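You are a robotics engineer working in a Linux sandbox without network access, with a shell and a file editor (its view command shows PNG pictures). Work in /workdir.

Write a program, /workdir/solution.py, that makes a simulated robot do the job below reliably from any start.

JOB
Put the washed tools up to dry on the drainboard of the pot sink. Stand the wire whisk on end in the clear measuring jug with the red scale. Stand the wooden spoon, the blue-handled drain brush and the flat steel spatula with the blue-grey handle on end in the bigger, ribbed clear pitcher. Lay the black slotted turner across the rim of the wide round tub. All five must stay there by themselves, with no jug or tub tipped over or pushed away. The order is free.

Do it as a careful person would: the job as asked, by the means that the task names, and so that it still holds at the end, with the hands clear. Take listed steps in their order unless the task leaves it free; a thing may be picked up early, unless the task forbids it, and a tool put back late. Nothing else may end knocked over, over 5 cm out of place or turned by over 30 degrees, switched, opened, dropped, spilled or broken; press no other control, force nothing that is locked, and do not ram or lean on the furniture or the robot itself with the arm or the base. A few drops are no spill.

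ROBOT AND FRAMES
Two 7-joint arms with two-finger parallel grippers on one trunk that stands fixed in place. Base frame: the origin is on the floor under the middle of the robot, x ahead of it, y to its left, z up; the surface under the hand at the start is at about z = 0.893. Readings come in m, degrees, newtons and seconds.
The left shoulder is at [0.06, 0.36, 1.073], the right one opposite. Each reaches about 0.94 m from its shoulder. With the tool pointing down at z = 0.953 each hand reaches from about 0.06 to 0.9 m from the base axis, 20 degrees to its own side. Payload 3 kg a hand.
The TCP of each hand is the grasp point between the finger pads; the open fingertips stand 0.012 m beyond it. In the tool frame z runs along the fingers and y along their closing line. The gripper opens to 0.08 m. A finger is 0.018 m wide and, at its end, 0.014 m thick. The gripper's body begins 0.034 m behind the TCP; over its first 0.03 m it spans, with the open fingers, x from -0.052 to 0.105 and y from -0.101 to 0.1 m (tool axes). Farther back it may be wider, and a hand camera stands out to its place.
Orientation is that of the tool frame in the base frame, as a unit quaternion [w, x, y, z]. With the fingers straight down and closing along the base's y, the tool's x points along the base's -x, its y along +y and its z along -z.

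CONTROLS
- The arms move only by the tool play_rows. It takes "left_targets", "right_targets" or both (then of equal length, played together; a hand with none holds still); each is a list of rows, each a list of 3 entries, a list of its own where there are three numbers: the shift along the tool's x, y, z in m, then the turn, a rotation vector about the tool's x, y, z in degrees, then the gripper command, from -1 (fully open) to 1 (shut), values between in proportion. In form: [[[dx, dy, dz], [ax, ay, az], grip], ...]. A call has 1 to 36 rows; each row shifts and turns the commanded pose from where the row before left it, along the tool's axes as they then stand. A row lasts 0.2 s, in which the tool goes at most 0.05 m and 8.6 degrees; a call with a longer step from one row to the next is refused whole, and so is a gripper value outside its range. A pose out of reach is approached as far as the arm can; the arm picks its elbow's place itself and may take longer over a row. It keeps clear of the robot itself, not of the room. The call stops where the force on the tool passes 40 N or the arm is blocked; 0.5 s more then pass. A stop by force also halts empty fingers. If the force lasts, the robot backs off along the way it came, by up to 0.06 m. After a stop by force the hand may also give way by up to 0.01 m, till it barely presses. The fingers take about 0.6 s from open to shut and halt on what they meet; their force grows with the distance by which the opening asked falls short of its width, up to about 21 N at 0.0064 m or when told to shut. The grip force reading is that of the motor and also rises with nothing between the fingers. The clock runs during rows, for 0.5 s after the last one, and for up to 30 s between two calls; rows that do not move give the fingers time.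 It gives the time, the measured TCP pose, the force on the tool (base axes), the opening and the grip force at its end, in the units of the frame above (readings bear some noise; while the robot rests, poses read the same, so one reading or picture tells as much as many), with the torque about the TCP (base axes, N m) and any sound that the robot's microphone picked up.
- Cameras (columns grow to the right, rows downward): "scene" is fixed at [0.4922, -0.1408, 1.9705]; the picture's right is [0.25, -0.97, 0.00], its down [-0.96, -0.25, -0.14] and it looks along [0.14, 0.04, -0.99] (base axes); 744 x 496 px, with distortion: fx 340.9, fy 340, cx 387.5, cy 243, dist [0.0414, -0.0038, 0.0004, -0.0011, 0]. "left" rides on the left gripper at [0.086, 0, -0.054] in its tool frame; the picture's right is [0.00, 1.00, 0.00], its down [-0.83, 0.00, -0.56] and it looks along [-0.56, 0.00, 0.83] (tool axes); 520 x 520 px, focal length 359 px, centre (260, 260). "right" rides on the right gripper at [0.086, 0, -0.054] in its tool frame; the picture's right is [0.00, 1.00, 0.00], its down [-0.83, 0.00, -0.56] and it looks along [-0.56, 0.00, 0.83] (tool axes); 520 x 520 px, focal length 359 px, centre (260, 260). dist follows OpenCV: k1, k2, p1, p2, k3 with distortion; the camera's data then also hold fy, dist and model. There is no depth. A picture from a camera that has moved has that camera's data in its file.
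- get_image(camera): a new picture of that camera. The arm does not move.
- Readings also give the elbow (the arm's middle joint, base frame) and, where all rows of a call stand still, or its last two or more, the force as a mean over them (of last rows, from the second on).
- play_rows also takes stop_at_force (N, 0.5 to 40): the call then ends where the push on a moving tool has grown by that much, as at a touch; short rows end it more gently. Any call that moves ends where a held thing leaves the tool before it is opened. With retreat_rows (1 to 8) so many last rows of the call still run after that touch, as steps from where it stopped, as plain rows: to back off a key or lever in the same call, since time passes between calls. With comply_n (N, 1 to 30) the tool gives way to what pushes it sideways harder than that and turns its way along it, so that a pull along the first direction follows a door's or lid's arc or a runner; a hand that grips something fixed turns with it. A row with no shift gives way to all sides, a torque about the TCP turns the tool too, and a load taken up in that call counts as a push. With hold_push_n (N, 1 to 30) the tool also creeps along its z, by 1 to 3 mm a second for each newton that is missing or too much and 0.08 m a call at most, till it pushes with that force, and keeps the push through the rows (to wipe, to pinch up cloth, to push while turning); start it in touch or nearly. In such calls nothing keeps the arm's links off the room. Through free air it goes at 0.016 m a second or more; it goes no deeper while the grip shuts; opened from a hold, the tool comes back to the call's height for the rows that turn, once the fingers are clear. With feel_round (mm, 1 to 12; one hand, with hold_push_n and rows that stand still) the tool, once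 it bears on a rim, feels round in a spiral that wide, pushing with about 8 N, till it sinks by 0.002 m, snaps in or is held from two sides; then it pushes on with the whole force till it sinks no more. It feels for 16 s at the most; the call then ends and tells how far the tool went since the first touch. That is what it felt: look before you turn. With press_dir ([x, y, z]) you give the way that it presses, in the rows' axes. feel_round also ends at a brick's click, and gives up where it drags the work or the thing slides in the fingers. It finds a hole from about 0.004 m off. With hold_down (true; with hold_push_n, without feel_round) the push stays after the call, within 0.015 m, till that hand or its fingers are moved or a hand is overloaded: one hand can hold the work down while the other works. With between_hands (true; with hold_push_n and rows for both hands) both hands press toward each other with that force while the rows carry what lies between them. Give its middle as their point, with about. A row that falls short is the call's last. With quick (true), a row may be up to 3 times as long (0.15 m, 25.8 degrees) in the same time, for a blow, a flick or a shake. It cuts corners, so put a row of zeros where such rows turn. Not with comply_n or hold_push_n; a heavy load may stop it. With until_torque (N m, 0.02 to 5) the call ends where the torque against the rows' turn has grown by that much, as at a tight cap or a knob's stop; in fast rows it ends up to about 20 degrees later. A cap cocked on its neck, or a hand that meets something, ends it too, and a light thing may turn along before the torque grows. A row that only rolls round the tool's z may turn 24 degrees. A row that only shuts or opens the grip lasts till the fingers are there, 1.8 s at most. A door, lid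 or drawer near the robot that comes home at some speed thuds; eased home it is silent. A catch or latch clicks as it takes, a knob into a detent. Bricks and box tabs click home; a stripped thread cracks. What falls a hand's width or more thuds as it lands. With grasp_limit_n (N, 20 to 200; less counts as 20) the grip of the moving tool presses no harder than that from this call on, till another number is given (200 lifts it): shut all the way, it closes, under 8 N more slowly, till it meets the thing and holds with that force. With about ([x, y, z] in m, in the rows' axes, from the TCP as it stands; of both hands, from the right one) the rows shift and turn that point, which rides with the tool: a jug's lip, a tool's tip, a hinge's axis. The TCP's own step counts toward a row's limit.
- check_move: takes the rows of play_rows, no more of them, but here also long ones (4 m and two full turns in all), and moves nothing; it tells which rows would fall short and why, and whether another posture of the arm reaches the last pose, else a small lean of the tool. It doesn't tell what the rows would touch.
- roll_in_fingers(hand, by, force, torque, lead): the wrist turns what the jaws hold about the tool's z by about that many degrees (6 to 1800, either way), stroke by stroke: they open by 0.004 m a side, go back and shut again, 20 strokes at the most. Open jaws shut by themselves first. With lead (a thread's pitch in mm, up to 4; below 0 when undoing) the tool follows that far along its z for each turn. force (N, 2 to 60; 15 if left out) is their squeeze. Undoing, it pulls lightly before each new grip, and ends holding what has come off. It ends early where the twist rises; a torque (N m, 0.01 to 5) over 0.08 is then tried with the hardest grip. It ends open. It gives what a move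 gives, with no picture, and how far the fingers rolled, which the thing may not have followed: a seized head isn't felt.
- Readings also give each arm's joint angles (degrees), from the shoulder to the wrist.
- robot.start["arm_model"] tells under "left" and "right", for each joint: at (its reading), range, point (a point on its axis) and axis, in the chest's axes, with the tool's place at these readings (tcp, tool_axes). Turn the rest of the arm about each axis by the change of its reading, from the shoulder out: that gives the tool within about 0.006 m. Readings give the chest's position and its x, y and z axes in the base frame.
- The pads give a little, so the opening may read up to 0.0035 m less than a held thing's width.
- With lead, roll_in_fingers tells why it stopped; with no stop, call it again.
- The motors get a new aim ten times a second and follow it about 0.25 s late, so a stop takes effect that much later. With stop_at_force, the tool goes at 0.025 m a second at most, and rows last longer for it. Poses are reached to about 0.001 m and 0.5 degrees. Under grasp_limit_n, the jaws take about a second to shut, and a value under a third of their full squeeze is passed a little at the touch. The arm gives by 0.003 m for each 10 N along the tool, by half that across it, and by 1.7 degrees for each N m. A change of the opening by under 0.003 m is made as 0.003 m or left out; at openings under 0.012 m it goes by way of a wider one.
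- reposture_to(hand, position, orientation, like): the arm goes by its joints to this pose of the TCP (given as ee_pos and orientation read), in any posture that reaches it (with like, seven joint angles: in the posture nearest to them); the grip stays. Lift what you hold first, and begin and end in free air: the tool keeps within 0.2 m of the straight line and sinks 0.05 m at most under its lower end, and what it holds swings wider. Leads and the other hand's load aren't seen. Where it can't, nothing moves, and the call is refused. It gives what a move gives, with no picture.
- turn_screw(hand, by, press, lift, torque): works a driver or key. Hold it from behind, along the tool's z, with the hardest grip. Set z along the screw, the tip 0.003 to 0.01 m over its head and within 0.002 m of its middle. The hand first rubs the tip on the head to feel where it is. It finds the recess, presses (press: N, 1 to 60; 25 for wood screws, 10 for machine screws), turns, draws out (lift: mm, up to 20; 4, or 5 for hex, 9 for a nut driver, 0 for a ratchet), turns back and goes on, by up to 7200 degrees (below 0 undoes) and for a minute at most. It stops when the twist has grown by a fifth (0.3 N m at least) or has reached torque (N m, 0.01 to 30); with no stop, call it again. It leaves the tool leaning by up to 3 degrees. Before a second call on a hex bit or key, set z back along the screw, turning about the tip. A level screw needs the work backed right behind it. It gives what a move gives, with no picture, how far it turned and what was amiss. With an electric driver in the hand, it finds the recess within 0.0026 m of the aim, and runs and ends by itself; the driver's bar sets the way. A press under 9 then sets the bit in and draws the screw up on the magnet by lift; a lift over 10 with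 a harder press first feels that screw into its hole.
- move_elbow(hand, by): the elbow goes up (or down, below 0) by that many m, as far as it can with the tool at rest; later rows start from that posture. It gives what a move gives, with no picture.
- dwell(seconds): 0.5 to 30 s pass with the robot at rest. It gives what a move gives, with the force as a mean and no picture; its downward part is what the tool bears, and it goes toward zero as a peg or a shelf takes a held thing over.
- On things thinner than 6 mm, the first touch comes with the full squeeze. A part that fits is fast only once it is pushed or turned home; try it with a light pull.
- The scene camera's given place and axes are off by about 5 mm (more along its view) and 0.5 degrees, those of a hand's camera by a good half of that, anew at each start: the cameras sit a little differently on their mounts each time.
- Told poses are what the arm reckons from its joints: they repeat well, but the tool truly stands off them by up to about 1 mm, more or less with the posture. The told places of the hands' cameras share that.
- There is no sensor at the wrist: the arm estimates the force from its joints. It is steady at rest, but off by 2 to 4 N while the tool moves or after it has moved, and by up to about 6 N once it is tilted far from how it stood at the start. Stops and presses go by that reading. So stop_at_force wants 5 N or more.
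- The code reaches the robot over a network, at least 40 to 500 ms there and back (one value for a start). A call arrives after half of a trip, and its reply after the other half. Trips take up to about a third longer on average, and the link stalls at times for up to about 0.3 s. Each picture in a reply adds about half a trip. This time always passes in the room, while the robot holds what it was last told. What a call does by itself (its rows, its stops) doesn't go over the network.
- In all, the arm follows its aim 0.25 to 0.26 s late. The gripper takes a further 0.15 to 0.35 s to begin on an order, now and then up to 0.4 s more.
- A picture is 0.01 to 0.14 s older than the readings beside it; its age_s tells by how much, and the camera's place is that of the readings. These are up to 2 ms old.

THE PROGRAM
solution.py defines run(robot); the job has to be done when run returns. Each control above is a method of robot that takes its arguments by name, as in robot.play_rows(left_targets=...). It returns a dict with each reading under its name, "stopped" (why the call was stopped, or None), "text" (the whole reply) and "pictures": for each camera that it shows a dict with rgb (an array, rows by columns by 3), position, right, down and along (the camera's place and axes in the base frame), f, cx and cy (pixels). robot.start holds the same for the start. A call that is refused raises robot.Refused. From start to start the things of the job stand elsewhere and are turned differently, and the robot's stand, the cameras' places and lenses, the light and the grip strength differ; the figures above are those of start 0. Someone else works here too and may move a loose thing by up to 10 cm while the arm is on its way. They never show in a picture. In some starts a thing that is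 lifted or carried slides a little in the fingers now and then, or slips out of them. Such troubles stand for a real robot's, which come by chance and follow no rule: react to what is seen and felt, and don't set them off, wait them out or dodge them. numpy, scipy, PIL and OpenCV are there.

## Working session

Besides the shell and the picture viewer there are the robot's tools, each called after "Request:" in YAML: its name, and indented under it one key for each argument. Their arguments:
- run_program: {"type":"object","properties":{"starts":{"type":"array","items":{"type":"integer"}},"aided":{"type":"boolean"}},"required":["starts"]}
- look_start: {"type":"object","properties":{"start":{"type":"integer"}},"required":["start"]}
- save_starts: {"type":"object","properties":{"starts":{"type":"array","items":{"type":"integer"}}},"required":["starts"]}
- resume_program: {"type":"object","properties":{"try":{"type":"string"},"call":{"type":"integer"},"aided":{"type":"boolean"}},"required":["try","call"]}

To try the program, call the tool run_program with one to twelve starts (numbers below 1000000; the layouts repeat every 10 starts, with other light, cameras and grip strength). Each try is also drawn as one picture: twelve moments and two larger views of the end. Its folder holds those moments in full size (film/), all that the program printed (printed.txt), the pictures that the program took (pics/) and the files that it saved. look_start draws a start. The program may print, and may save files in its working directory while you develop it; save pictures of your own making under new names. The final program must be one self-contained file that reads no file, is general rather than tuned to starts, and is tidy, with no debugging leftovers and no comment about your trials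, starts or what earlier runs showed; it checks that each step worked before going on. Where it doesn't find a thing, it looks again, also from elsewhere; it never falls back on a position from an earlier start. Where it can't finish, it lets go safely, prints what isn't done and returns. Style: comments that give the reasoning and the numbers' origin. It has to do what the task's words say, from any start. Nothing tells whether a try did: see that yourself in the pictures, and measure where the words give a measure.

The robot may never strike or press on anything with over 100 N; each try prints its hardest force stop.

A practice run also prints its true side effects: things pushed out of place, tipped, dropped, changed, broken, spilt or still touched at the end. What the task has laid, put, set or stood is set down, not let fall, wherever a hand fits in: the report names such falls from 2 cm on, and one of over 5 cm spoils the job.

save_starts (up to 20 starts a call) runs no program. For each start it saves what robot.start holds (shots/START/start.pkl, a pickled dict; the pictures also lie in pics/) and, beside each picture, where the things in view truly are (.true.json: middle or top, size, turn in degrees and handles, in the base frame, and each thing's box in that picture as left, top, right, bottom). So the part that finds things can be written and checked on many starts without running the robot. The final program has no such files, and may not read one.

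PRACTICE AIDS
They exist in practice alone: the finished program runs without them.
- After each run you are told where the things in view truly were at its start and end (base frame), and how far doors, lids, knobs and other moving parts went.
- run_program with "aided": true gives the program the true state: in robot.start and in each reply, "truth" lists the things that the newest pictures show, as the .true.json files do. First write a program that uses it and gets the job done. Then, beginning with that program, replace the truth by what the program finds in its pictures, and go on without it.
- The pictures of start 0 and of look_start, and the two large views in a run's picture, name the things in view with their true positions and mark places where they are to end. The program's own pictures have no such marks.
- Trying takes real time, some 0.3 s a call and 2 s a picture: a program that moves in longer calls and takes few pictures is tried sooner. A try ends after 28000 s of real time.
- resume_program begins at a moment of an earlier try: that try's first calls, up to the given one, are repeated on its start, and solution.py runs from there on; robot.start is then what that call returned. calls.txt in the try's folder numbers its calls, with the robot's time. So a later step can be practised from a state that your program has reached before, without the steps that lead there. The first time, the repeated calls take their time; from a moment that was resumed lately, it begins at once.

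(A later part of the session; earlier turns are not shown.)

```bash
cd /workdir/dev && cat > p_geom.py <<'EOF'
import itertools
import numpy as np
import cv2
from scipy.spatial.transform import Rotation as Rot

BOARD = 0.893
X, Y, Z = np.eye(3)
DOWN = np.diag([-1.0, 1.0, -1.0])


def unit(v):
    v = np.asarray(v, float)
    return v / np.maximum(np.linalg.norm(v, axis=-1, keepdims=True), 1e-12)


def rot(axis, degrees):
    return Rot.from_rotvec(unit(axis) * np.radians(degrees)).as_matrix()


def bearing(degrees):
    a = np.radians(degrees)
    return np.stack([np.cos(a), np.sin(a), np.zeros_like(a)], -1)


def azimuth(v):
    return float(np.degrees(np.arctan2(v[1], v[0])))


def wrap(degrees):
    return (degrees + 180.0) % 360.0 - 180.0


def carry_over(a, b):
    """The smallest rotation that takes unit vector a to b."""
    return rot(np.cross(a, b), np.degrees(np.arccos(np.clip(a @ b, -1, 1))))


class Tool:
    def __init__(self, name, profile, rest, grip):
        self.name = name
        self.profile = np.array(profile, float) / 1000
        self.half = self.profile[-1, 0]
        self.rest = np.array(rest) / 1000
        self.grip = np.array(grip) / 1000
        self.s = np.linspace(-self.half, self.half, 31)
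        w, t = self.section(self.s)
        a = np.linspace(0, 2 * np.pi, 8, endpoint=False)
        self.skin = np.stack([self.s[:, None] + 0 * a, w[:, None] * np.cos(a), t[:, None] * np.sin(a)], -1).reshape(-1, 3)

    def section(self, s):
        return [np.interp(s, self.profile[:, 0], self.profile[:, k]) for k in (1, 2)]

    def lying(self, x, y, yaw):
        height, slope = self.rest
        return np.array([x, y, BOARD + height]), rot(Z, yaw) @ rot(Y, -np.degrees(slope))

    def balls(self, pose, n=16):
        s = np.linspace(-self.half + 0.008, self.half - 0.008, n)
        w, t = self.section(s)
        return pose[0] + s[:, None] * pose[1][:, 0], np.maximum(w, 0.008)


TOOLS = {t.name: t for t in (
    Tool("whisk", [(-144, 2, 5), (-132, 2, 5), (-131, 11, 11), (-19, 11, 11), (-18, 7, 7), (20, 12, 12), (60, 22, 22),
                   (95, 27, 27), (120, 24, 24), (137, 14, 14), (144, 3, 3)], (20, 72), (-75, -95)),
    Tool("spoon", [(-150, 3, 3), (-145, 6, 6), (64, 5, 5), (75, 15, 5), (90, 22, 6), (107, 24, 6), (125, 22, 6),
                   (140, 15, 5), (150, 4, 3)], (7, 15), (-95, -115)),
    Tool("brush", [(-160, 14, 14), (74, 14, 14), (75, 6, 6), (109, 6, 6), (110, 14, 14), (160, 14, 14)], (15, 0), (-85, -110)),
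    Tool("spatula", [(-177, 12, 6), (-38, 12, 6), (-37, 6, 2), (108, 6, 2), (109, 23, 1.5), (177, 23, 1.5)], (5, -16), (-70, -95)),
    Tool("turner", [(-164, 4, 4), (-155, 11, 7), (-120, 12, 8), (-47, 8, 7), (-46, 5, 4), (64, 4, 4), (65, 18, 2),
                    (92, 35, 2), (155, 38, 2), (163, 30, 2)], (10, 0), (-62, -80)))}


class Vessel:
    def __init__(self, name, base, rim, height, floor, handle):
        self.name, self.base, self.rim, self.height, self.floor, self.handle = name, base, rim, height, floor, handle

    def wall_gap(self, place, pts):
        r = np.hypot(pts[..., 0] - place[0], pts[..., 1] - place[1]) - self.base
        z = pts[..., 2] - BOARD
        dr = self.rim - self.base
        t = np.clip((r * dr + z * self.height) / (dr ** 2 + self.height ** 2), 0, 1)
        return np.hypot(r - t * dr, z - t * self.height) - 0.002


VESSELS = {v.name: v for v in (
    Vessel("jug", 0.040, 0.054, 0.135, 0.004, 0.107),
    Vessel("pitcher", 0.052, 0.062, 0.167, 0.004, 0.128),
    Vessel("tub", 0.098, 0.114, 0.108, 0.007, 0))}
HOME_OF = {"whisk": "jug", "spoon": "pitcher", "brush": "pitcher", "spatula": "pitcher", "turner": "tub"}
RAIL_TOP, RAIL_RADIUS = 0.941, 0.018
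DEPTH, WIDTH = 0.68, 0.60


def segment_gap(pts, a, b):
    d = b - a
    t = np.clip((pts - a) @ d / (d @ d), 0, 1)
    return np.linalg.norm(pts - a - t[..., None] * d, axis=-1)


class World:
    def __init__(self):
        self.corner = None      # where the middles of the front and left rails meet
        self.vessels = {}       # name: (x, y, handle's azimuth)
        self.tools = {}         # name: (middle, axes)
        self.put = set()

    def furniture_gap(self, pts):
        x, y = self.corner
        c = np.array([x, y, RAIL_TOP - RAIL_RADIUS])
        rails = np.minimum(segment_gap(pts, c, c - 2 * Y), segment_gap(pts, c, c + DEPTH * X)) - RAIL_RADIUS
        back = np.minimum(x + DEPTH - pts[..., 0] + np.clip(pts[..., 2] - 1.07, 0, 0.06), 1)
        return np.minimum(rails, back)

    def things_gap(self, pts, without=(), extra=()):
        gap = np.full(pts.shape[:-1], 1.0)
        for name, place in self.vessels.items():
            if name in without:
                continue
            v = VESSELS[name]
            gap = np.minimum(gap, v.wall_gap(place, pts))
            if v.handle:
                a = np.array([place[0], place[1], BOARD]) + bearing(place[2]) * (v.handle - 0.028)
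                gap = np.minimum(gap, segment_gap(pts, a + 0.05 * Z, a + (v.height - 0.03) * Z) - 0.028)
        for name, (c, R) in self.tools.items():
            if name in without:
                continue
            tool = TOOLS[name]
            local = (pts - c) @ R
            s = np.clip(local[..., 0], -tool.half, tool.half)
            w, t = tool.section(s)
            side = np.hypot(np.maximum(np.abs(local[..., 1]) - (w - t).clip(0), 0), local[..., 2])
            gap = np.minimum(gap, np.hypot(np.maximum(side - t, 0), local[..., 0] - s))
        for a, b, r in extra:
            gap = np.minimum(gap, segment_gap(pts, a, b) - r)
        return gap
EOF
cat > p_arm.py <<'EOF'


def _hand_balls():
    balls = [(x, y, z, 0.017) for x in (-0.010, 0.010) for y in np.linspace(-0.085, 0.085, 8) for z in (-0.051,)]
    balls += [(0, y, -0.078, 0.031) for y in np.linspace(-0.072, 0.072, 5)]
    balls += [(-0.040, 0, z, 0.020) for z in (-0.056, -0.076)]
    balls += [(0.093, 0, -0.070, 0.022), (0.060, 0, -0.088, 0.016)]
    balls += [(0, 0, z, 0.050) for z in (-0.135, -0.18, -0.22, -0.255)]
    balls += [(-0.055, -0.055, -0.14, 0.030)]
    return np.array(balls)


HAND = _hand_balls()


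def finger_balls(opening):
    return np.array([(0, side * (opening / 2 + y), z, r) for side in (-1, 1)
                     for y, z, r in ((0.007, 0.003, 0.009), (0.009, -0.010, 0.010), (0.016, -0.025, 0.012))])


def in_world(poses, pts):
    p, R = poses
    return p[..., None, :] + np.einsum("...ij,kj->...ki", R, pts)


def between(a, b, n):
    """n poses from a (left out) to b along the straight line and the shortest turn."""
    t = np.arange(1, n + 1)[:, None] / n
    turn = Rot.from_matrix(a[1].T @ b[1]).as_rotvec()
    return list(zip(a[0] + t * (b[0] - a[0]), a[1] @ Rot.from_rotvec(t * turn).as_matrix()))


def apart(a, b):
    return np.linalg.norm(b[0] - a[0]), np.degrees(Rot.from_matrix(a[1].T @ b[1]).magnitude())


class Arm:
    def __init__(self, start, side):
        m = start["arm_model"][side]
        chest, axes = np.array(start["chest position"]), np.array(start["chest axes"])
        self.q0 = np.radians(m["at"])
        self.low, self.high = np.radians(m["range"]).T
        self.low[3] = np.radians(29)
        self.points = np.array(m["point"]) @ axes + chest
        self.axes = unit(m["axis"]) @ axes
        self.tcp = np.array(m["tcp"]) @ axes + chest
        self.R0 = Rot.from_matrix((np.array(m["tool_axes"]) @ axes).T).as_matrix()
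        self.K = np.array([np.cross(np.eye(3), a) for a in self.axes])

    def forward(self, q):
        d = (q - self.q0)[:, :, None, None]
        turns = np.eye(3) + np.sin(d) * self.K + (1 - np.cos(d)) * (self.K @ self.K)
        R, t = np.broadcast_to(np.eye(3), (len(q), 3, 3)), 0
        points, axes = [], []
        for i in range(7):
            points.append(R @ self.points[i] + t)
            axes.append(R @ self.axes[i])
            R = R @ turns[:, i]
            t = points[-1] - R @ self.points[i]
        return R @ self.tcp + t, R @ self.R0, np.stack(points, 1), np.stack(axes, 1)

    def follow(self, q, p, R):
        """Joint paths for a batch of tool paths p (paths, steps, 3), R (paths, steps, 3, 3)."""
        q = np.tile(q, (len(p), 1)) if q.ndim == 1 else q
        out, joints, axes = [], [], []
        miss = np.zeros(len(p))
        for k in range(p.shape[1]):
            for _ in range(3):
                tcp, turn, points, ax = self.forward(q)
                e = np.concatenate([p[:, k] - tcp, 0.3 * Rot.from_matrix(R[:, k] @ turn.transpose(0, 2, 1)).as_rotvec()], 1)
                Jt = np.concatenate([np.cross(ax, tcp[:, None] - points), 0.3 * ax], 2)
                dq = (Jt @ np.linalg.solve(Jt.transpose(0, 2, 1) @ Jt + 1e-4 * np.eye(6), e[..., None]))[..., 0]
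                q = q + dq * np.minimum(1, 0.3 / np.abs(dq).max(1, keepdims=True).clip(1e-9))
            miss = np.maximum(miss, np.linalg.norm(e, axis=1))
            out.append(q), joints.append(points), axes.append(ax)
        q = np.stack(out, 1)
        room = np.degrees(np.minimum(q - self.low, self.high - q).min((1, 2)))
        return q, np.where(miss < 0.004, room, -90.0), self.link_balls(np.stack(joints, 2), np.stack(axes, 2))

    LINK_RADII = np.array([0.055, 0.06, 0.06, 0.06, 0.06, 0.065, 0.075])

    @staticmethod
    def link_balls(points, axes):
        elbow, wrist, across = points[:, 3], points[:, 5], axes[:, 5]
        return np.stack([wrist - 0.02 * across, wrist + 0.065 * across, 0.75 * wrist + 0.25 * elbow + 0.05 * across,
                         0.6 * wrist + 0.4 * elbow, 0.4 * wrist + 0.6 * elbow, 0.2 * wrist + 0.8 * elbow, elbow], -2)
EOF
cat > p_plan.py <<'EOF'


def upright(heading):
    z = bearing(heading)
    return np.column_stack([Z, np.cross(z, Z), z])


def stack(paths):
    return (np.array([[p for p, _ in path] for path in paths]), np.array([[R for _, R in path] for path in paths]))


def chain(start, *legs):
    path = []
    for pose, n in legs:
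        path += between(path[-1] if path else start, pose, n)
    return path


def swing(a, b, way, lift, n):
    """From pose a to b by a turn about the vertical (way: extra whole turns) and the tilt that is left."""
    a_yaw, b_yaw = azimuth(a[1][:, 1]), azimuth(b[1][:, 1])
    yaw = wrap(b_yaw - a_yaw) + 360 * way
    rest = between(a, (b[0], rot(Z, -yaw) @ b[1]), n)
    return [(p + lift * np.sin(np.pi * t) * Z, rot(Z, yaw * t) @ R) for (p, R), t in zip(rest, np.arange(1, n + 1) / n)]


def ways_round(a, b):
    yaw = wrap(azimuth(b[1][:, 1]) - azimuth(a[1][:, 1]))
    return [0] if abs(yaw) < 60 else [0, -np.sign(yaw)]


def held_pose(hand, held):
    return hand[0] + hand[1] @ held[0], hand[1] @ held[1]


def hand_gap(world, poses, opening, without=(), extra=()):
    balls = np.vstack([HAND, finger_balls(opening)])
    pts = in_world(poses, balls[:, :3])
    gap = np.minimum(world.things_gap(pts, without, extra), world.furniture_gap(pts)) - balls[:, 3]
    body = pts[..., :len(HAND), 2] - HAND[:, 3] - BOARD
    return np.minimum(gap.min(-1), body.min(-1))


def load_gap(world, poses, tool, held, without=(), extra=()):
    pts = in_world(poses, held[0] + tool.skin[::3] @ held[1].T)
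    gap = np.minimum(world.things_gap(pts, (tool.name, *without), extra), world.furniture_gap(pts))
    return np.minimum(gap, pts[..., 2] - BOARD).min(-1)


def links_gap(world, links, without=(), extra=()):
    gap = np.minimum(world.things_gap(links, without, extra), world.furniture_gap(links))
    return (np.minimum(gap, links[..., 2] - BOARD) - Arm.LINK_RADII).min((-1, -2))


def grasps(world, tool, either_way=False):
    c, A = world.tools[tool.name]
    found = []
    for s, sign in itertools.product(tool.grip, (-1, 1) if either_way else (-1,)):
        best = None
        for roll in (0, 6, -6):
            R = rot(Z, azimuth(sign * A[:, 0]) + 180) @ DOWN @ rot(X, roll)
            width = 2 * tool.section(s)[0]
            opening = width + 0.022
            p = c + s * A[:, 0]
            z = max(p[2], BOARD + 0.0140 + abs(np.sin(np.radians(roll))) * (opening / 2 + 0.010))
            p = p + R[:, 2] * (z - p[2]) / R[2, 2]
            gap = hand_gap(world, (p + np.outer([0, 0.03, 0.07], Z), np.array([R] * 3)), opening, (tool.name,)).min()
            cost = 0.02 * abs(roll) + 300 * max(0, 0.007 - gap) + 10 * abs(s - tool.grip[0])
            if gap > 0.001 and (best is None or cost < best["cost"]):
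                best = dict(pose=(p, R), opening=opening, width=width, cost=cost, held=(R.T @ (c - p), R.T @ A))
        if best:
            found.append(best)
    return found


FOOT_OUT = {"pitcher": 0.018, "jug": -0.008}


def standing(tool, held, vessel, place, heading, lean_to, out):
    """Hand poses with the tool's head on the vessel's floor: nearly upright, and leaning on the rim."""
    R0 = upright(heading) @ carry_over(held[1][:, 0], -X)
    skin = held[0] + tool.skin @ held[1].T
    pivot = held[0] + (tool.half - 0.02) * held[1][:, 0]
    foot = np.array([place[0], place[1], 0]) + out * bearing(lean_to)
    angles = np.arange(0, 40.0)
    R = Rot.from_rotvec(np.radians(angles)[:, None] * bearing(lean_to + 90)).as_matrix() @ R0
    p = foot - R @ pivot
    p[:, 2] += BOARD + vessel.floor + 0.002 - in_world((p, R), skin)[..., 2].min(1)
    pts = in_world((p, R), skin)
    height = pts[..., 2] - BOARD
    room = np.interp(height, [0, vessel.height], [vessel.base, vessel.rim]) - 0.002 - np.hypot(pts[..., 0] - place[0], pts[..., 1] - place[1])
    room = np.where((height < vessel.height + 0.004) & (height > 0.07), room, 1).min(1)
    k = max(np.argmax(room < 0.001) - 1, 0)
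    return (p[0], R[0]), (p[k], R[k]), angles[k]


def stands(world, tool, held, extra=()):
    vessel = VESSELS[HOME_OF[tool.name]]
    place = world.vessels[vessel.name]
    found = []
    others = [world.tools[n] for n in world.put if HOME_OF[n] == vessel.name]
    for heading, lean_to in itertools.product(range(-60, 121, 15), range(0, 360, 30)):
        if abs(wrap(lean_to - heading)) > 150:
            continue
        bottom, leaning, angle = standing(tool, held, vessel, place, heading, lean_to, FOOT_OUT[vessel.name])
        above = (bottom[0] + (vessel.height + 0.025) * Z, bottom[1])
        before = (above[0] - 0.12 * bearing(heading), above[1])
        clear = (leaning[0] - 0.07 * leaning[1][:, 2] + 0.02 * Z, leaning[1])
        path = chain(before, (above, 4), (bottom, 5), (leaning, 3), (clear, 2))
        found.append(dict(heading=heading, lean_to=lean_to, angle=angle, before=before, above=above, bottom=bottom,
                          leaning=leaning, clear=clear, path=path))
    p, R = stack([f["path"] for f in found])
    hand = hand_gap(world, (p, R), 0.05, (tool.name,), extra).min(1)
    load = load_gap(world, (p[:, :12], R[:, :12]), tool, held, (vessel.name,) , extra)
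    for f, h, l in zip(found, hand, load):
        f["gap"], f["load"] = h, l
        f["cost"] = 60 * max(0, 0.03 - h) + abs(wrap(f["lean_to"] - f["heading"])) / 180
        for c, A in others:
            f["cost"] += 3 * max(0, 120 - abs(wrap(f["lean_to"] - azimuth(-A[:, 0])))) / 90
        if len(others) < 2 and vessel.name == "pitcher":
            f["cost"] += 0.7 * (1 - np.cos(np.radians(f["lean_to"] - 20)))
    return [f for f in found if f["gap"] > 0.008]
EOF
cat > e3.py <<'EOF'


NAMES={'whisk':'whisk','spoon':'wooden spoon','brush':'drain brush','spatula':'grey-handled spatula','turner':'turner'}
def world_from_truth(t,w=None):
    T={o['name']:o for o in t}; w=w or World()
    for n,a,b in (('jug','measure sink','measuring jug'),('pitcher','pitcher sink','pitcher')):
        if a in T: w.vessels[n]=(*T[a]['top'][:2],T[a]['yaw'])
    if 'round tub' in T: w.vessels['tub']=(*T['round tub']['centre'][:2],0)
    for n,m in NAMES.items():
        if m not in T or n in w.put: continue
        o=T[m]; yaw=o['yaw']+(90 if n=='brush' else 180 if n=='spatula' else 0)
        w.tools[n]=TOOLS[n].lying(*o['centre'][:2],yaw)
    if w.corner is None:
        o=T['grey-handled spatula']['centre']; w.corner=(o[0]-0.567+0.305,o[1]+0.01+0.255)
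    return w

def plan_standing(world,arm,q,here,tool,extra=()):
    plans=[]
    for g in grasps(world,tool):
        hover=(g['pose'][0]+0.07*Z,g['pose'][1]); lift=(g['pose'][0]+0.09*Z,g['pose'][1])
        heads=[swing(here,hover,way,0.03,16)+chain(hover,(g['pose'],2),(lift,2)) for way in ways_round(here,hover)]
        qs,room,links=arm.follow(q,*stack(heads))
        k=int(np.argmax(room))
        if room[k]<3: continue
        cands=[]
        for f in stands(world,tool,g['held'],extra):
            for way in ways_round(lift,f['before']):
                cands.append(dict(f,grasp=g,approach=heads[k][:16],lift=lift,carry=swing(lift,f['before'],way,0.06,20)))
        if not cands: continue
        p,R=stack([c['carry']+c['path'] for c in cands])
        qq,room2,links=arm.follow(qs[k,-1],p,R)
        ok=np.nonzero(room2>3)[0]
        if not len(ok): continue
        lg=links_gap(world,links[ok],(tool.name,),extra)
        cg=np.minimum(hand_gap(world,(p[ok,:20],R[ok,:20]),0.03,(tool.name,),extra).min(1),load_gap(world,(p[ok,:20],R[ok,:20]),tool,g['held'],(),extra).min(1))
        for i,a,b in zip(ok,lg,cg):
            if a>0.015 and b>0.02:
                c=cands[i]; c['room']=room2[i]; c['q']=qq[i]
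                c['cost']+=g['cost']+max(0,20-min(room2[i],room[k]))/10+20*max(0,0.05-min(a,b))
                plans.append(c)
    return sorted(plans,key=lambda c:c['cost'])

def rows_for(start,path,grip,step=0.04,turn=7.):
    rows=[]; a=start
    for b in path:
        d,ang=apart(a,b)
        for c in between(a,b,max(1,int(np.ceil(max(d/step,ang/turn))))):
            rows.append([(a[1].T@(c[0]-a[0])).tolist(),np.degrees(Rot.from_matrix(a[1].T@c[1]).as_rotvec()).tolist(),grip]); a=c
    return rows
class Bot:
    def __init__(s,robot):
        s.r=robot; s.last=robot.start; s.grip={'left':-1,'right':-1}; s.arms={h:Arm(robot.start,h) for h in s.grip}
    def pose(s,h):
        w,x,y,z=s.last[h+'_orientation']; return np.array(s.last[h+'_ee_pos']),Rot.from_quat([x,y,z,w]).as_matrix()
    def q(s,h): return np.radians(s.last[h+'_joint angles'])
    def go(s,h,path,step=0.04,turn=7.,tag='',**kw):
        rows=rows_for(s.pose(h),path,s.grip[h],step,turn)
        for i in range(0,len(rows),36):
            s.last=s.r.play_rows(**{h+'_targets':rows[i:i+36]},**kw)
            if s.last['stopped']: print('STOPPED',s.last['stopped']); break
        d,a=apart(s.pose(h),path[-1])
        print(h,tag,'t',s.last['clock'],'err %.4f %.1f'%(d,a),'q',np.round(s.last[h+'_joint angles']).astype(int),'F',s.last[h+'_force'],'open',s.last[h+'_opening'])
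    def open(s,h,w):
        s.grip[h]=1-2*w/0.08
        s.last=s.r.play_rows(**{h+'_targets':[[[0,0,0],[0,0,0],s.grip[h]]]})
def show(r,names):
    for o in r['truth']:
        if o['name'] in names: print('    ',o['name'],o['centre'],'yaw',o['yaw'],'tilt',o['tilt'],o['foot_top_z'],o.get('handles'))
def run(robot):
    b=Bot(robot); w=world_from_truth(robot.start['truth'])
    b.go('left',[(np.array([0.40,0.58,1.25]),DOWN)])
    park=(np.array([0.45,-0.45,1.25]),DOWN)
    b.go('right',[park]); qh=b.q('right')
    for name in ('spatula','spoon','brush','whisk'):
        r=robot.get_image(camera='scene'); world_from_truth(r['truth'],w); tool=TOOLS[name]
        plans=plan_standing(w,b.arms['right'],b.q('right'),b.pose('right'),tool)
        print(name,len(plans),'plans')
        if not plans: continue
        c=plans[0]; g=c['grasp']
        print({k:np.round(c[k],3) for k in ('heading','lean_to','angle','cost','room','gap','load')},np.degrees(c['q'][[19,23,28,31]]).round())
        b.grip['right']=1-2*g['opening']/0.08
        b.go('right',c['approach'],tag='hover'); 
        b.go('right',[g['pose']],0.02,tag='down'); show(b.last,[NAMES[name]])
        b.open('right',0)
        b.go('right',[c['lift']]+c['carry']+[c['above']],tag='above'); show(b.last,[NAMES[name]])
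        b.go('right',[c['bottom']],0.02,tag='bottom'); show(b.last,[NAMES[name]])
        b.go('right',[c['leaning']],0.01,3,tag='lean'); show(b.last,[NAMES[name]])
        w.tools[name]=held_pose(b.pose('right'),g['held']); w.put.add(name)
        b.open('right',g['opening']); show(b.last,[NAMES[name]])
        b.go('right',[c['clear']],0.02,tag='clear'); show(b.last,[NAMES[name]])
        robot.get_image(camera='right')
        up=(c['clear'][0]-0.1*bearing(c['heading'])+0.1*Z,c['clear'][1])
        opts=[[up]+swing(up,park,way,0.05,16) for way in (0,1,-1)]
        _,room,_=b.arms['right'].follow(b.q('right'),*stack(opts))
        b.go('right',opts[int(np.argmax(room))],tag='park')
        b.last=robot.reposture_to(hand='right',position=park[0].tolist(),orientation=[0,0,1,0],like=np.degrees(qh).tolist())
        print('repost',b.last['clock'],b.last['right_joint angles'],np.degrees(qh))
        show(robot.get_image(camera='scene'),[NAMES[n] for n in w.put]+['pitcher','measuring jug'])
    robot.dwell(seconds=10)
    show(robot.get_image(camera='scene'),[NAMES[n] for n in w.put]+['pitcher','measuring jug'])
EOF
cat p_geom.py p_arm.py p_plan.py e3.py > ../solution.py; cd ..; cat > /tmp/t.py <<'EOF'
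import sys,pickle,json,time; sys.path.insert(0,'/workdir')
from solution import *
np.set_printoptions(linewidth=200,suppress=True)
for s in range(10):
    st=pickle.load(open(f'/workdir/shots/{s}/start.pkl','rb'))
    w=world_from_truth(json.load(open(f'/workdir/shots/{s}/pics/000_scene.true.json'))['things'])
    arm=Arm(st,'right'); park=(np.array([0.45,-0.45,1.25]),DOWN)
    p,R,_,_=arm.forward(arm.q0[None]); q=arm.follow(arm.q0,*stack([between((p[0],R[0]),park,8)]))[0][0,-1]
    for name in ('spatula','spoon','brush','whisk'):
        t=time.time(); pl=plan_standing(w,arm,q,park,TOOLS[name])
        if not pl: print(s,name,'NONE',len(grasps(w,TOOLS[name]))); continue
        c=pl[0]; print(s,name,len(pl),'%.1fs'%(time.time()-t),{k:float(np.round(c[k],3)) for k in ('heading','lean_to','angle','cost','room','gap')},round(c['grasp']['cost'],2),c['load'].min().round(3),np.degrees(c['q'][28]).round().astype(int))
        w.tools[name]=held_pose(c['leaning'],c['grasp']['held']); w.put.add(name)
EOF
python3 /tmp/t.py
```

```text
0 spatula 80 1.0s {'heading': -15.0, 'lean_to': 0.0, 'angle': 15.0, 'cost': 0.689, 'room': 32.977, 'gap': 0.026} 0.0 0.004 [  20   29  -14   87 -131   31  -37]
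0 spoon 70 0.9s {'heading': -60.0, 'lean_to': 240.0, 'angle': 13.0, 'cost': 1.89, 'room': 21.224, 'gap': 0.041} 0.32 0.005 [ 36  42 -24  72 -81  73 -68]
0 brush 4 0.7s {'heading': -15.0, 'lean_to': 120.0, 'angle': 11.0, 'cost': 2.587, 'room': 15.203, 'gap': 0.021} 0.25 0.005 [  -6   25   20   93 -135   40  -47]
0 whisk 76 1.2s {'heading': -30.0, 'lean_to': 330.0, 'angle': 24.0, 'cost': 1.434, 'room': 22.539, 'gap': 0.025} 0.0 0.002 [  11    5    5  129 -126   64  -36]
1 spatula 88 1.0s {'heading': 0.0, 'lean_to': 0.0, 'angle': 15.0, 'cost': 0.715, 'room': 36.697, 'gap': 0.026} 0.0 0.004 [  37   26   -9   92 -127   37  -41]
1 spoon 42 1.0s {'heading': 60.0, 'lean_to': 120.0, 'angle': 13.0, 'cost': 1.803, 'room': 34.635, 'gap': 0.041} 0.32 0.005 [-12  29  42  94 113  35  41]
1 brush 8 0.8s {'heading': 45.0, 'lean_to': 270.0, 'angle': 11.0, 'cost': 2.872, 'room': 23.755, 'gap': 0.02} 0.0 0.001 [ -3  26  31  95 138  30  25]
1 whisk 43 0.5s {'heading': -30.0, 'lean_to': 330.0, 'angle': 24.0, 'cost': 0.324, 'room': 32.524, 'gap': 0.025} 0.0 0.002 [  20    8   17  126 -111   78  -43]
2 spatula 62 0.9s {'heading': 0.0, 'lean_to': 0.0, 'angle': 15.0, 'cost': 0.715, 'room': 21.155, 'gap': 0.026} 0.0 0.004 [  28   38  -15   72 -135   22  -34]
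2 spoon 18 1.0s {'heading': 45.0, 'lean_to': 150.0, 'angle': 13.0, 'cost': 2.908, 'room': 32.761, 'gap': 0.022} 0.12 0.005 [-11  36  34  84 119  30  37]
2 brush 2 0.7s {'heading': 45.0, 'lean_to': 270.0, 'angle': 11.0, 'cost': 2.872, 'room': 32.19, 'gap': 0.02} 0.0 0.001 [-10  39  33  78 112  29  43]
2 whisk 113 1.2s {'heading': -30.0, 'lean_to': 330.0, 'angle': 24.0, 'cost': 0.77, 'room': 29.644, 'gap': 0.025} 0.0 0.002 [   9   14   12  117 -123   66  -41]
3 spatula 79 0.9s {'heading': 0.0, 'lean_to': 0.0, 'angle': 15.0, 'cost': 0.715, 'room': 24.32, 'gap': 0.026} 0.0 0.004 [  25   27   -6   89 -140   30  -33]
3 spoon 53 1.0s {'heading': 45.0, 'lean_to': 120.0, 'angle': 13.0, 'cost': 1.558, 'room': 33.159, 'gap': 0.041} 0.32 0.005 [-11  26  32  94 126  33  35]
3 brush 16 0.8s {'heading': 30.0, 'lean_to': 240.0, 'angle': 11.0, 'cost': 2.619, 'room': 9.536, 'gap': 0.038} 0.25 0.004 [ -2  23  22  92 151  25  18]
3 whisk NONE 2
4 spatula 31 0.9s {'heading': 0.0, 'lean_to': 300.0, 'angle': 14.0, 'cost': 1.198, 'room': 21.295, 'gap': 0.025} 0.0 0.004 [  43   46  -33   65 -113   19  -42]
4 spoon 6 0.8s {'heading': 45.0, 'lean_to': 150.0, 'angle': 13.0, 'cost': 2.388, 'room': 23.52, 'gap': 0.021} 0.12 0.005 [ -1  44  36  71 123  21  31]
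4 brush NONE 2
4 whisk 172 1.2s {'heading': -30.0, 'lean_to': 330.0, 'angle': 24.0, 'cost': 0.523, 'room': 29.453, 'gap': 0.025} 0.0 0.002 [  21   21    9  109 -115   72  -47]
5 spatula 91 0.9s {'heading': 0.0, 'lean_to': 0.0, 'angle': 15.0, 'cost': 0.715, 'room': 29.967, 'gap': 0.026} 0.0 0.004 [  33   22   -8   97 -134   36  -36]
5 spoon 2 1.0s {'heading': 45.0, 'lean_to': 150.0, 'angle': 13.0, 'cost': 3.208, 'room': 17.002, 'gap': 0.022} 0.12 0.005 [ -3  19  26 104 139  36  27]
5 brush 2 0.7s {'heading': 45.0, 'lean_to': 270.0, 'angle': 11.0, 'cost': 2.872, 'room': 27.213, 'gap': 0.02} 0.0 0.001 [ -3  21  24 101 134  36  31]
5 whisk 82 1.0s {'heading': -45.0, 'lean_to': 300.0, 'angle': 24.0, 'cost': 0.283, 'room': 32.547, 'gap': 0.043} 0.2 0.001 [  24    9   12  122 -101   87  -48]
6 spatula 79 1.0s {'heading': 0.0, 'lean_to': 0.0, 'angle': 15.0, 'cost': 0.715, 'room': 33.139, 'gap': 0.026} 0.0 0.004 [  35   32  -16   83 -131   29  -36]
6 spoon NONE 0
6 brush 24 1.0s {'heading': 45.0, 'lean_to': 120.0, 'angle': 11.0, 'cost': 2.024, 'room': 29.847, 'gap': 0.047} 0.25 0.005 [ -1  30  28  85 128  27  34]
6 whisk 41 0.5s {'heading': -30.0, 'lean_to': 330.0, 'angle': 24.0, 'cost': 0.324, 'room': 36.151, 'gap': 0.025} 0.0 0.002 [  18   10   10  123 -117   71  -42]
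7 spatula 79 1.0s {'heading': 0.0, 'lean_to': 0.0, 'angle': 15.0, 'cost': 0.715, 'room': 32.073, 'gap': 0.026} 0.0 0.004 [  31   31  -10   84 -132   30  -38]
7 spoon 10 1.0s {'heading': 45.0, 'lean_to': 150.0, 'angle': 13.0, 'cost': 2.908, 'room': 22.376, 'gap': 0.022} 0.12 0.005 [ -7  29  33  92 132  31  28]
7 brush 2 0.7s {'heading': 45.0, 'lean_to': 270.0, 'angle': 11.0, 'cost': 2.872, 'room': 32.527, 'gap': 0.02} 0.0 0.001 [ -7  32  32  88 125  30  33]
7 whisk 201 1.3s {'heading': 0.0, 'lean_to': 0.0, 'angle': 24.0, 'cost': 1.698, 'room': 7.681, 'gap': 0.025} 0.0 0.002 [  23    3   -5  129 -156   49  -17]
8 spatula 92 1.0s {'heading': 0.0, 'lean_to': 0.0, 'angle': 15.0, 'cost': 0.715, 'room': 29.504, 'gap': 0.026} 0.0 0.004 [  29   22   -4   97 -134   37  -37]
8 spoon 2 1.0s {'heading': 45.0, 'lean_to': 150.0, 'angle': 13.0, 'cost': 3.184, 'room': 17.242, 'gap': 0.022} 0.12 0.005 [ -9  20  33 104 138  35  25]
8 brush 2 0.7s {'heading': 45.0, 'lean_to': 270.0, 'angle': 11.0, 'cost': 2.872, 'room': 28.043, 'gap': 0.02} 0.0 0.001 [ -8  22  30 100 133  34  29]
8 whisk NONE 2
9 spatula 91 1.0s {'heading': 0.0, 'lean_to': 0.0, 'angle': 15.0, 'cost': 0.715, 'room': 29.955, 'gap': 0.026} 0.0 0.004 [  32   22   -8   97 -134   36  -36]
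9 spoon 1 1.0s {'heading': 45.0, 'lean_to': 150.0, 'angle': 13.0, 'cost': 3.504, 'room': 17.038, 'gap': 0.017} 0.12 0.005 [ -4  19  27 104 139  36  27]
9 brush NONE 2
9 whisk NONE 2
```

Request:
run_program:
  starts: [1,0]
  aided: true

```text
start 1: the program ran to its end; ended at 164 s after 58 calls; force stops 0; side effects: turner lies in round tub, not on its rim; pitcher sink was pushed out of place; picture: runs/004_start1/film.png
truly, at the start (base frame, m): whisk middle [0.393, -0.14, 0.92], turned 173.0 degrees; measure sink top [0.65, -0.15, 0.897], turned 0.0 degrees; wooden spoon middle [0.378, 0.279, 0.901], turned 5.0 degrees; pitcher sink top [0.77, -0.01, 0.897], turned -90.0 degrees; drain brush middle [0.42, 0.19, 0.908], turned -90.0 degrees; grey-handled spatula middle [0.467, 0.09, 0.898], turned 0.0 degrees; turner middle [0.42, -0.02, 0.903], turned 0.0 degrees; round tub middle [0.73, 0.2, 0.947], turned -90.0 degrees; measuring jug middle [0.676, -0.15, 0.961], turned 0.0 degrees; pitcher middle [0.77, -0.042, 0.977], turned -90.0 degrees
truly, at the end (base frame, m): whisk middle [0.678, -0.165, 1.026], turned 152.0 degrees; measure sink top [0.649, -0.15, 0.897], turned 0.0 degrees; wooden spoon middle [0.826, 0.025, 1.043], turned -64.0 degrees; pitcher sink top [0.819, -0.025, 0.897], turned -128.0 degrees; drain brush middle [0.818, -0.062, 1.048], turned 133.0 degrees; grey-handled spatula middle [0.863, -0.061, 1.058], turned -41.0 degrees; turner middle [0.42, -0.02, 0.903], turned 0.0 degrees; round tub middle [0.73, 0.2, 0.947], turned -90.0 degrees
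angle': np.float64(24.0), 'cost': np.float64(0.324), 'room': np.float64(32.516), 'gap': np.float64(0.025), 'load': array([0.153, 0.128, 0.105, 0.085, 0.075, 0.068, 0.068, 0.038, 0.006,
       0.002, 0.002, 0.006])} [[  24.  -12.   24.  127.  -95.   79.  -63.]
 [  18.   -4.   17.  119. -104.   68.  -61.]
 [  19.    8.   18.  126. -111.   78.  -43.]
 [  10.   11.   14.  115.  -95.   51.  -60.]]
right hover t 126.0 err 0.0014 0.5 q [  43   -8  -16  142   -3   45 -144] F [-0.3, 0.6, 0.1] open 0.0442
right down t 127.5 err 0.0008 0.3 q [  43    1  -16  145    1   34 -146] F [-0.7, 0.2, 0.2] open 0.0442
     whisk [0.393, -0.14, 0.92] yaw 173.0 tilt 0 [0.893, 0.946] [[0.473, -0.148, 0.907]]
right above t 134.9 err 0.0019 0.4 q [  15   -4   19  120 -105   68  -60] F [3.5, 6.0, -0.4] open 0.0195
     whisk [0.637, -0.144, 1.203] yaw -21.0 tilt 95 [1.057, 1.35] [[0.642, -0.146, 1.284]]
right bottom t 137.4 err 0.0011 0.4 q [  17    8   20  126 -112   78  -44] F [1.9, 5.8, 0.5] open 0.0195
     whisk [0.638, -0.143, 1.042] yaw -26.0 tilt 94 [0.896, 1.188] [[0.644, -0.145, 1.123]]
right lean t 140.0 err 0.0014 0.5 q [  8  11  16 115 -96  51 -60] F [2.6, 4.3, 0.0] open 0.0195
     whisk [0.682, -0.169, 1.033] yaw 147.0 tilt 70 [0.888, 1.178] [[0.716, -0.189, 1.104]]
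     whisk [0.678, -0.165, 1.026] yaw 152.0 tilt 67 [0.881, 1.172] [[0.717, -0.188, 1.094]]
right clear t 142.8 err 0.0007 0.3 q [ 11   2  19 121 -88  55 -64] F [3.8, 4.9, 1.2] open 0.0445
     whisk [0.678, -0.165, 1.026] yaw 152.0 tilt 67 [0.881, 1.172] [[0.717, -0.188, 1.094]]
right park t 151.0 err 0.0013 0.5 q [-11 -28  -2 120   0  87 -13] F [-0.5, 0.6, -0.8] open 0.0445
repost 152.2 [-0.4, -28.3, -9.5, 120.2, -4.5, 87.9, -8.6] [  0.3 -28.6 -10.1 120.4  -4.6  87.7  -8.4]
     whisk [0.678, -0.165, 1.026] yaw 152.0 tilt 67 [0.881, 1.172] [[0.717, -0.188, 1.094]]
     wooden spoon [0.826, 0.025, 1.043] yaw -64.0 tilt 86 [0.892, 1.195] [[0.822, 0.038, 1.101]]
     drain brush [0.818, -0.062, 1.048] yaw 133.0 tilt 100 [0.897, 1.2] None
     grey-handled spatula [0.863, -0.061, 1.058] yaw -41.0 tilt 26 [0.896, 1.22] [[0.903, -0.096, 1.168]]
     whisk [0.678, -0.165, 1.026] yaw 152.0 tilt 67 [0.881, 1.172] [[0.717, -0.188, 1.094]]
     wooden spoon [0.826, 0.025, 1.043] yaw -64.0 tilt 86 [0.892, 1.195] [[0.822, 0.038, 1.101]]
     drain brush [0.818, -0.062, 1.048] yaw 133.0 tilt 100 [0.897, 1.2] None
     grey-handled spatula [0.863, -0.061, 1.058] yaw -41.0 tilt 26 [0.896, 1.22] [[0.903, -0.096, 1.168]]

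start 0: the program ran to its end; ended at 156 s after 58 calls; force stops 0; side effects: turner lies in round tub, not on its rim; picture: runs/004_start0/film.png
truly, at the start (base frame, m): whisk middle [0.48, -0.26, 0.92], turned 0.0 degrees; measure sink top [0.7, -0.299, 0.897], turned 93.0 degrees; wooden spoon middle [0.481, 0.166, 0.901], turned -174.0 degrees; pitcher sink top [0.86, -0.261, 0.897], turned -6.0 degrees; drain brush middle [0.52, 0.09, 0.908], turned -90.0 degrees; grey-handled spatula middle [0.567, -0.01, 0.898], turned 0.0 degrees; turner middle [0.52, -0.12, 0.903], turned 0.0 degrees; round tub middle [0.83, 0.1, 0.947], turned -90.0 degrees; measuring jug middle [0.699, -0.273, 0.961], turned 93.0 degrees; pitcher middle [0.892, -0.264, 0.977], turned -6.0 degrees
truly, at the end (base frame, m): whisk middle [0.732, -0.315, 1.026], turned 154.0 degrees; measure sink top [0.703, -0.301, 0.897], turned 92.0 degrees; wooden spoon middle [0.835, -0.303, 1.044], turned 56.0 degrees; pitcher sink top [0.86, -0.261, 0.897], turned -6.0 degrees; drain brush middle [0.53, 0.153, 0.908], turned -94.0 degrees; grey-handled spatula middle [0.572, 0.001, 0.898], turned 3.0 degrees; turner middle [0.52, -0.12, 0.903], turned 0.0 degrees; round tub middle [0.83, 0.1, 0.947], turned -90.0 degrees; measuring jug middle [0.702, -0.276, 0.961], turned 92.0 degrees
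.111, 0.089, 0.081, 0.082, 0.07 , 0.038, 0.006,
       0.002, 0.002, 0.006])} [[  15.  -21.   11.  135. -107.   60.  -58.]
 [  10.   -7.    5.  121. -117.   51.  -54.]
 [  11.    5.    6.  129. -126.   64.  -36.]
 [   4.   13.    2.  112. -106.   35.  -58.]]
right hover t 114.6 err 0.0007 0.3 q [  6 -26  11 160   6  46  12] F [0.6, 0.2, 1.2] open 0.0442
right down t 116.1 err 0.0005 0.4 q [  5 -15  12 163   6  32  12] F [0.6, -1.0, 0.3] open 0.0442
     whisk [0.48, -0.26, 0.92] yaw 0.0 tilt 0 [0.893, 0.946] [[0.4, -0.262, 0.907]]
right above t 128.2 err 0.0026 0.2 q [   9   -7    5  121 -117   51  -54] F [-2.2, -0.1, -1.7] open 0.0197
     whisk [0.686, -0.294, 1.204] yaw -20.0 tilt 94 [1.058, 1.35] [[0.692, -0.297, 1.285]]
right bottom t 130.7 err 0.0011 0.2 q [  10    5    6  129 -126   64  -36] F [0.3, -0.4, 0.1] open 0.0197
     whisk [0.689, -0.292, 1.041] yaw -22.0 tilt 94 [0.895, 1.187] [[0.695, -0.295, 1.122]]
right lean t 133.1 err 0.0007 0.3 q [   3   13    3  112 -105   35  -59] F [-1.3, 1.5, -1.5] open 0.0197
     whisk [0.733, -0.318, 1.034] yaw 149.0 tilt 70 [0.888, 1.179] [[0.766, -0.337, 1.105]]
     whisk [0.732, -0.315, 1.026] yaw 154.0 tilt 67 [0.881, 1.172] [[0.771, -0.337, 1.094]]
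right clear t 135.7 err 0.0007 0.1 q [  6   1   5 121 -99  38 -63] F [-0.6, -0.4, -1.7] open 0.0437
     whisk [0.732, -0.315, 1.026] yaw 154.0 tilt 67 [0.881, 1.172] [[0.771, -0.337, 1.094]]
right park t 143.9 err 0.0008 0.4 q [ -9 -28  -3 121  -2  87 -11] F [0.3, -0.5, -0.4] open 0.0437
repost 144.8 [-3.7, -28.1, -7.0, 120.3, -3.1, 87.7, -9.8] [ -3.4 -28.4  -7.2 120.6  -3.3  87.5  -9.6]
     whisk [0.732, -0.315, 1.026] yaw 154.0 tilt 67 [0.881, 1.172] [[0.771, -0.337, 1.094]]
     wooden spoon [0.835, -0.303, 1.044] yaw 56.0 tilt 84 [0.892, 1.195] [[0.828, -0.315, 1.102]]
     drain brush [0.53, 0.153, 0.908] yaw -94.0 tilt 0 [0.893, 0.923] None
     grey-handled spatula [0.572, 0.001, 0.898] yaw 3.0 tilt 89 [0.89, 0.907] [[0.695, 0.007, 0.9]]
     measuring jug [0.702, -0.276, 0.961] yaw 92.0 tilt 0 [0.893, 1.028] None
     whisk [0.732, -0.315, 1.026] yaw 154.0 tilt 67 [0.881, 1.172] [[0.771, -0.337, 1.094]]
     wooden spoon [0.835, -0.303, 1.044] yaw 56.0 tilt 84 [0.892, 1.195] [[0.828, -0.315, 1.102]]
     drain brush [0.53, 0.153, 0.908] yaw -94.0 tilt 0 [0.893, 0.923] None
     grey-handled spatula [0.572, 0.001, 0.898] yaw 3.0 tilt 89 [0.89, 0.907] [[0.695, 0.007, 0.9]]
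     measuring jug [0.702, -0.276, 0.961] yaw 92.0 tilt 0 [0.893, 1.028] None
```

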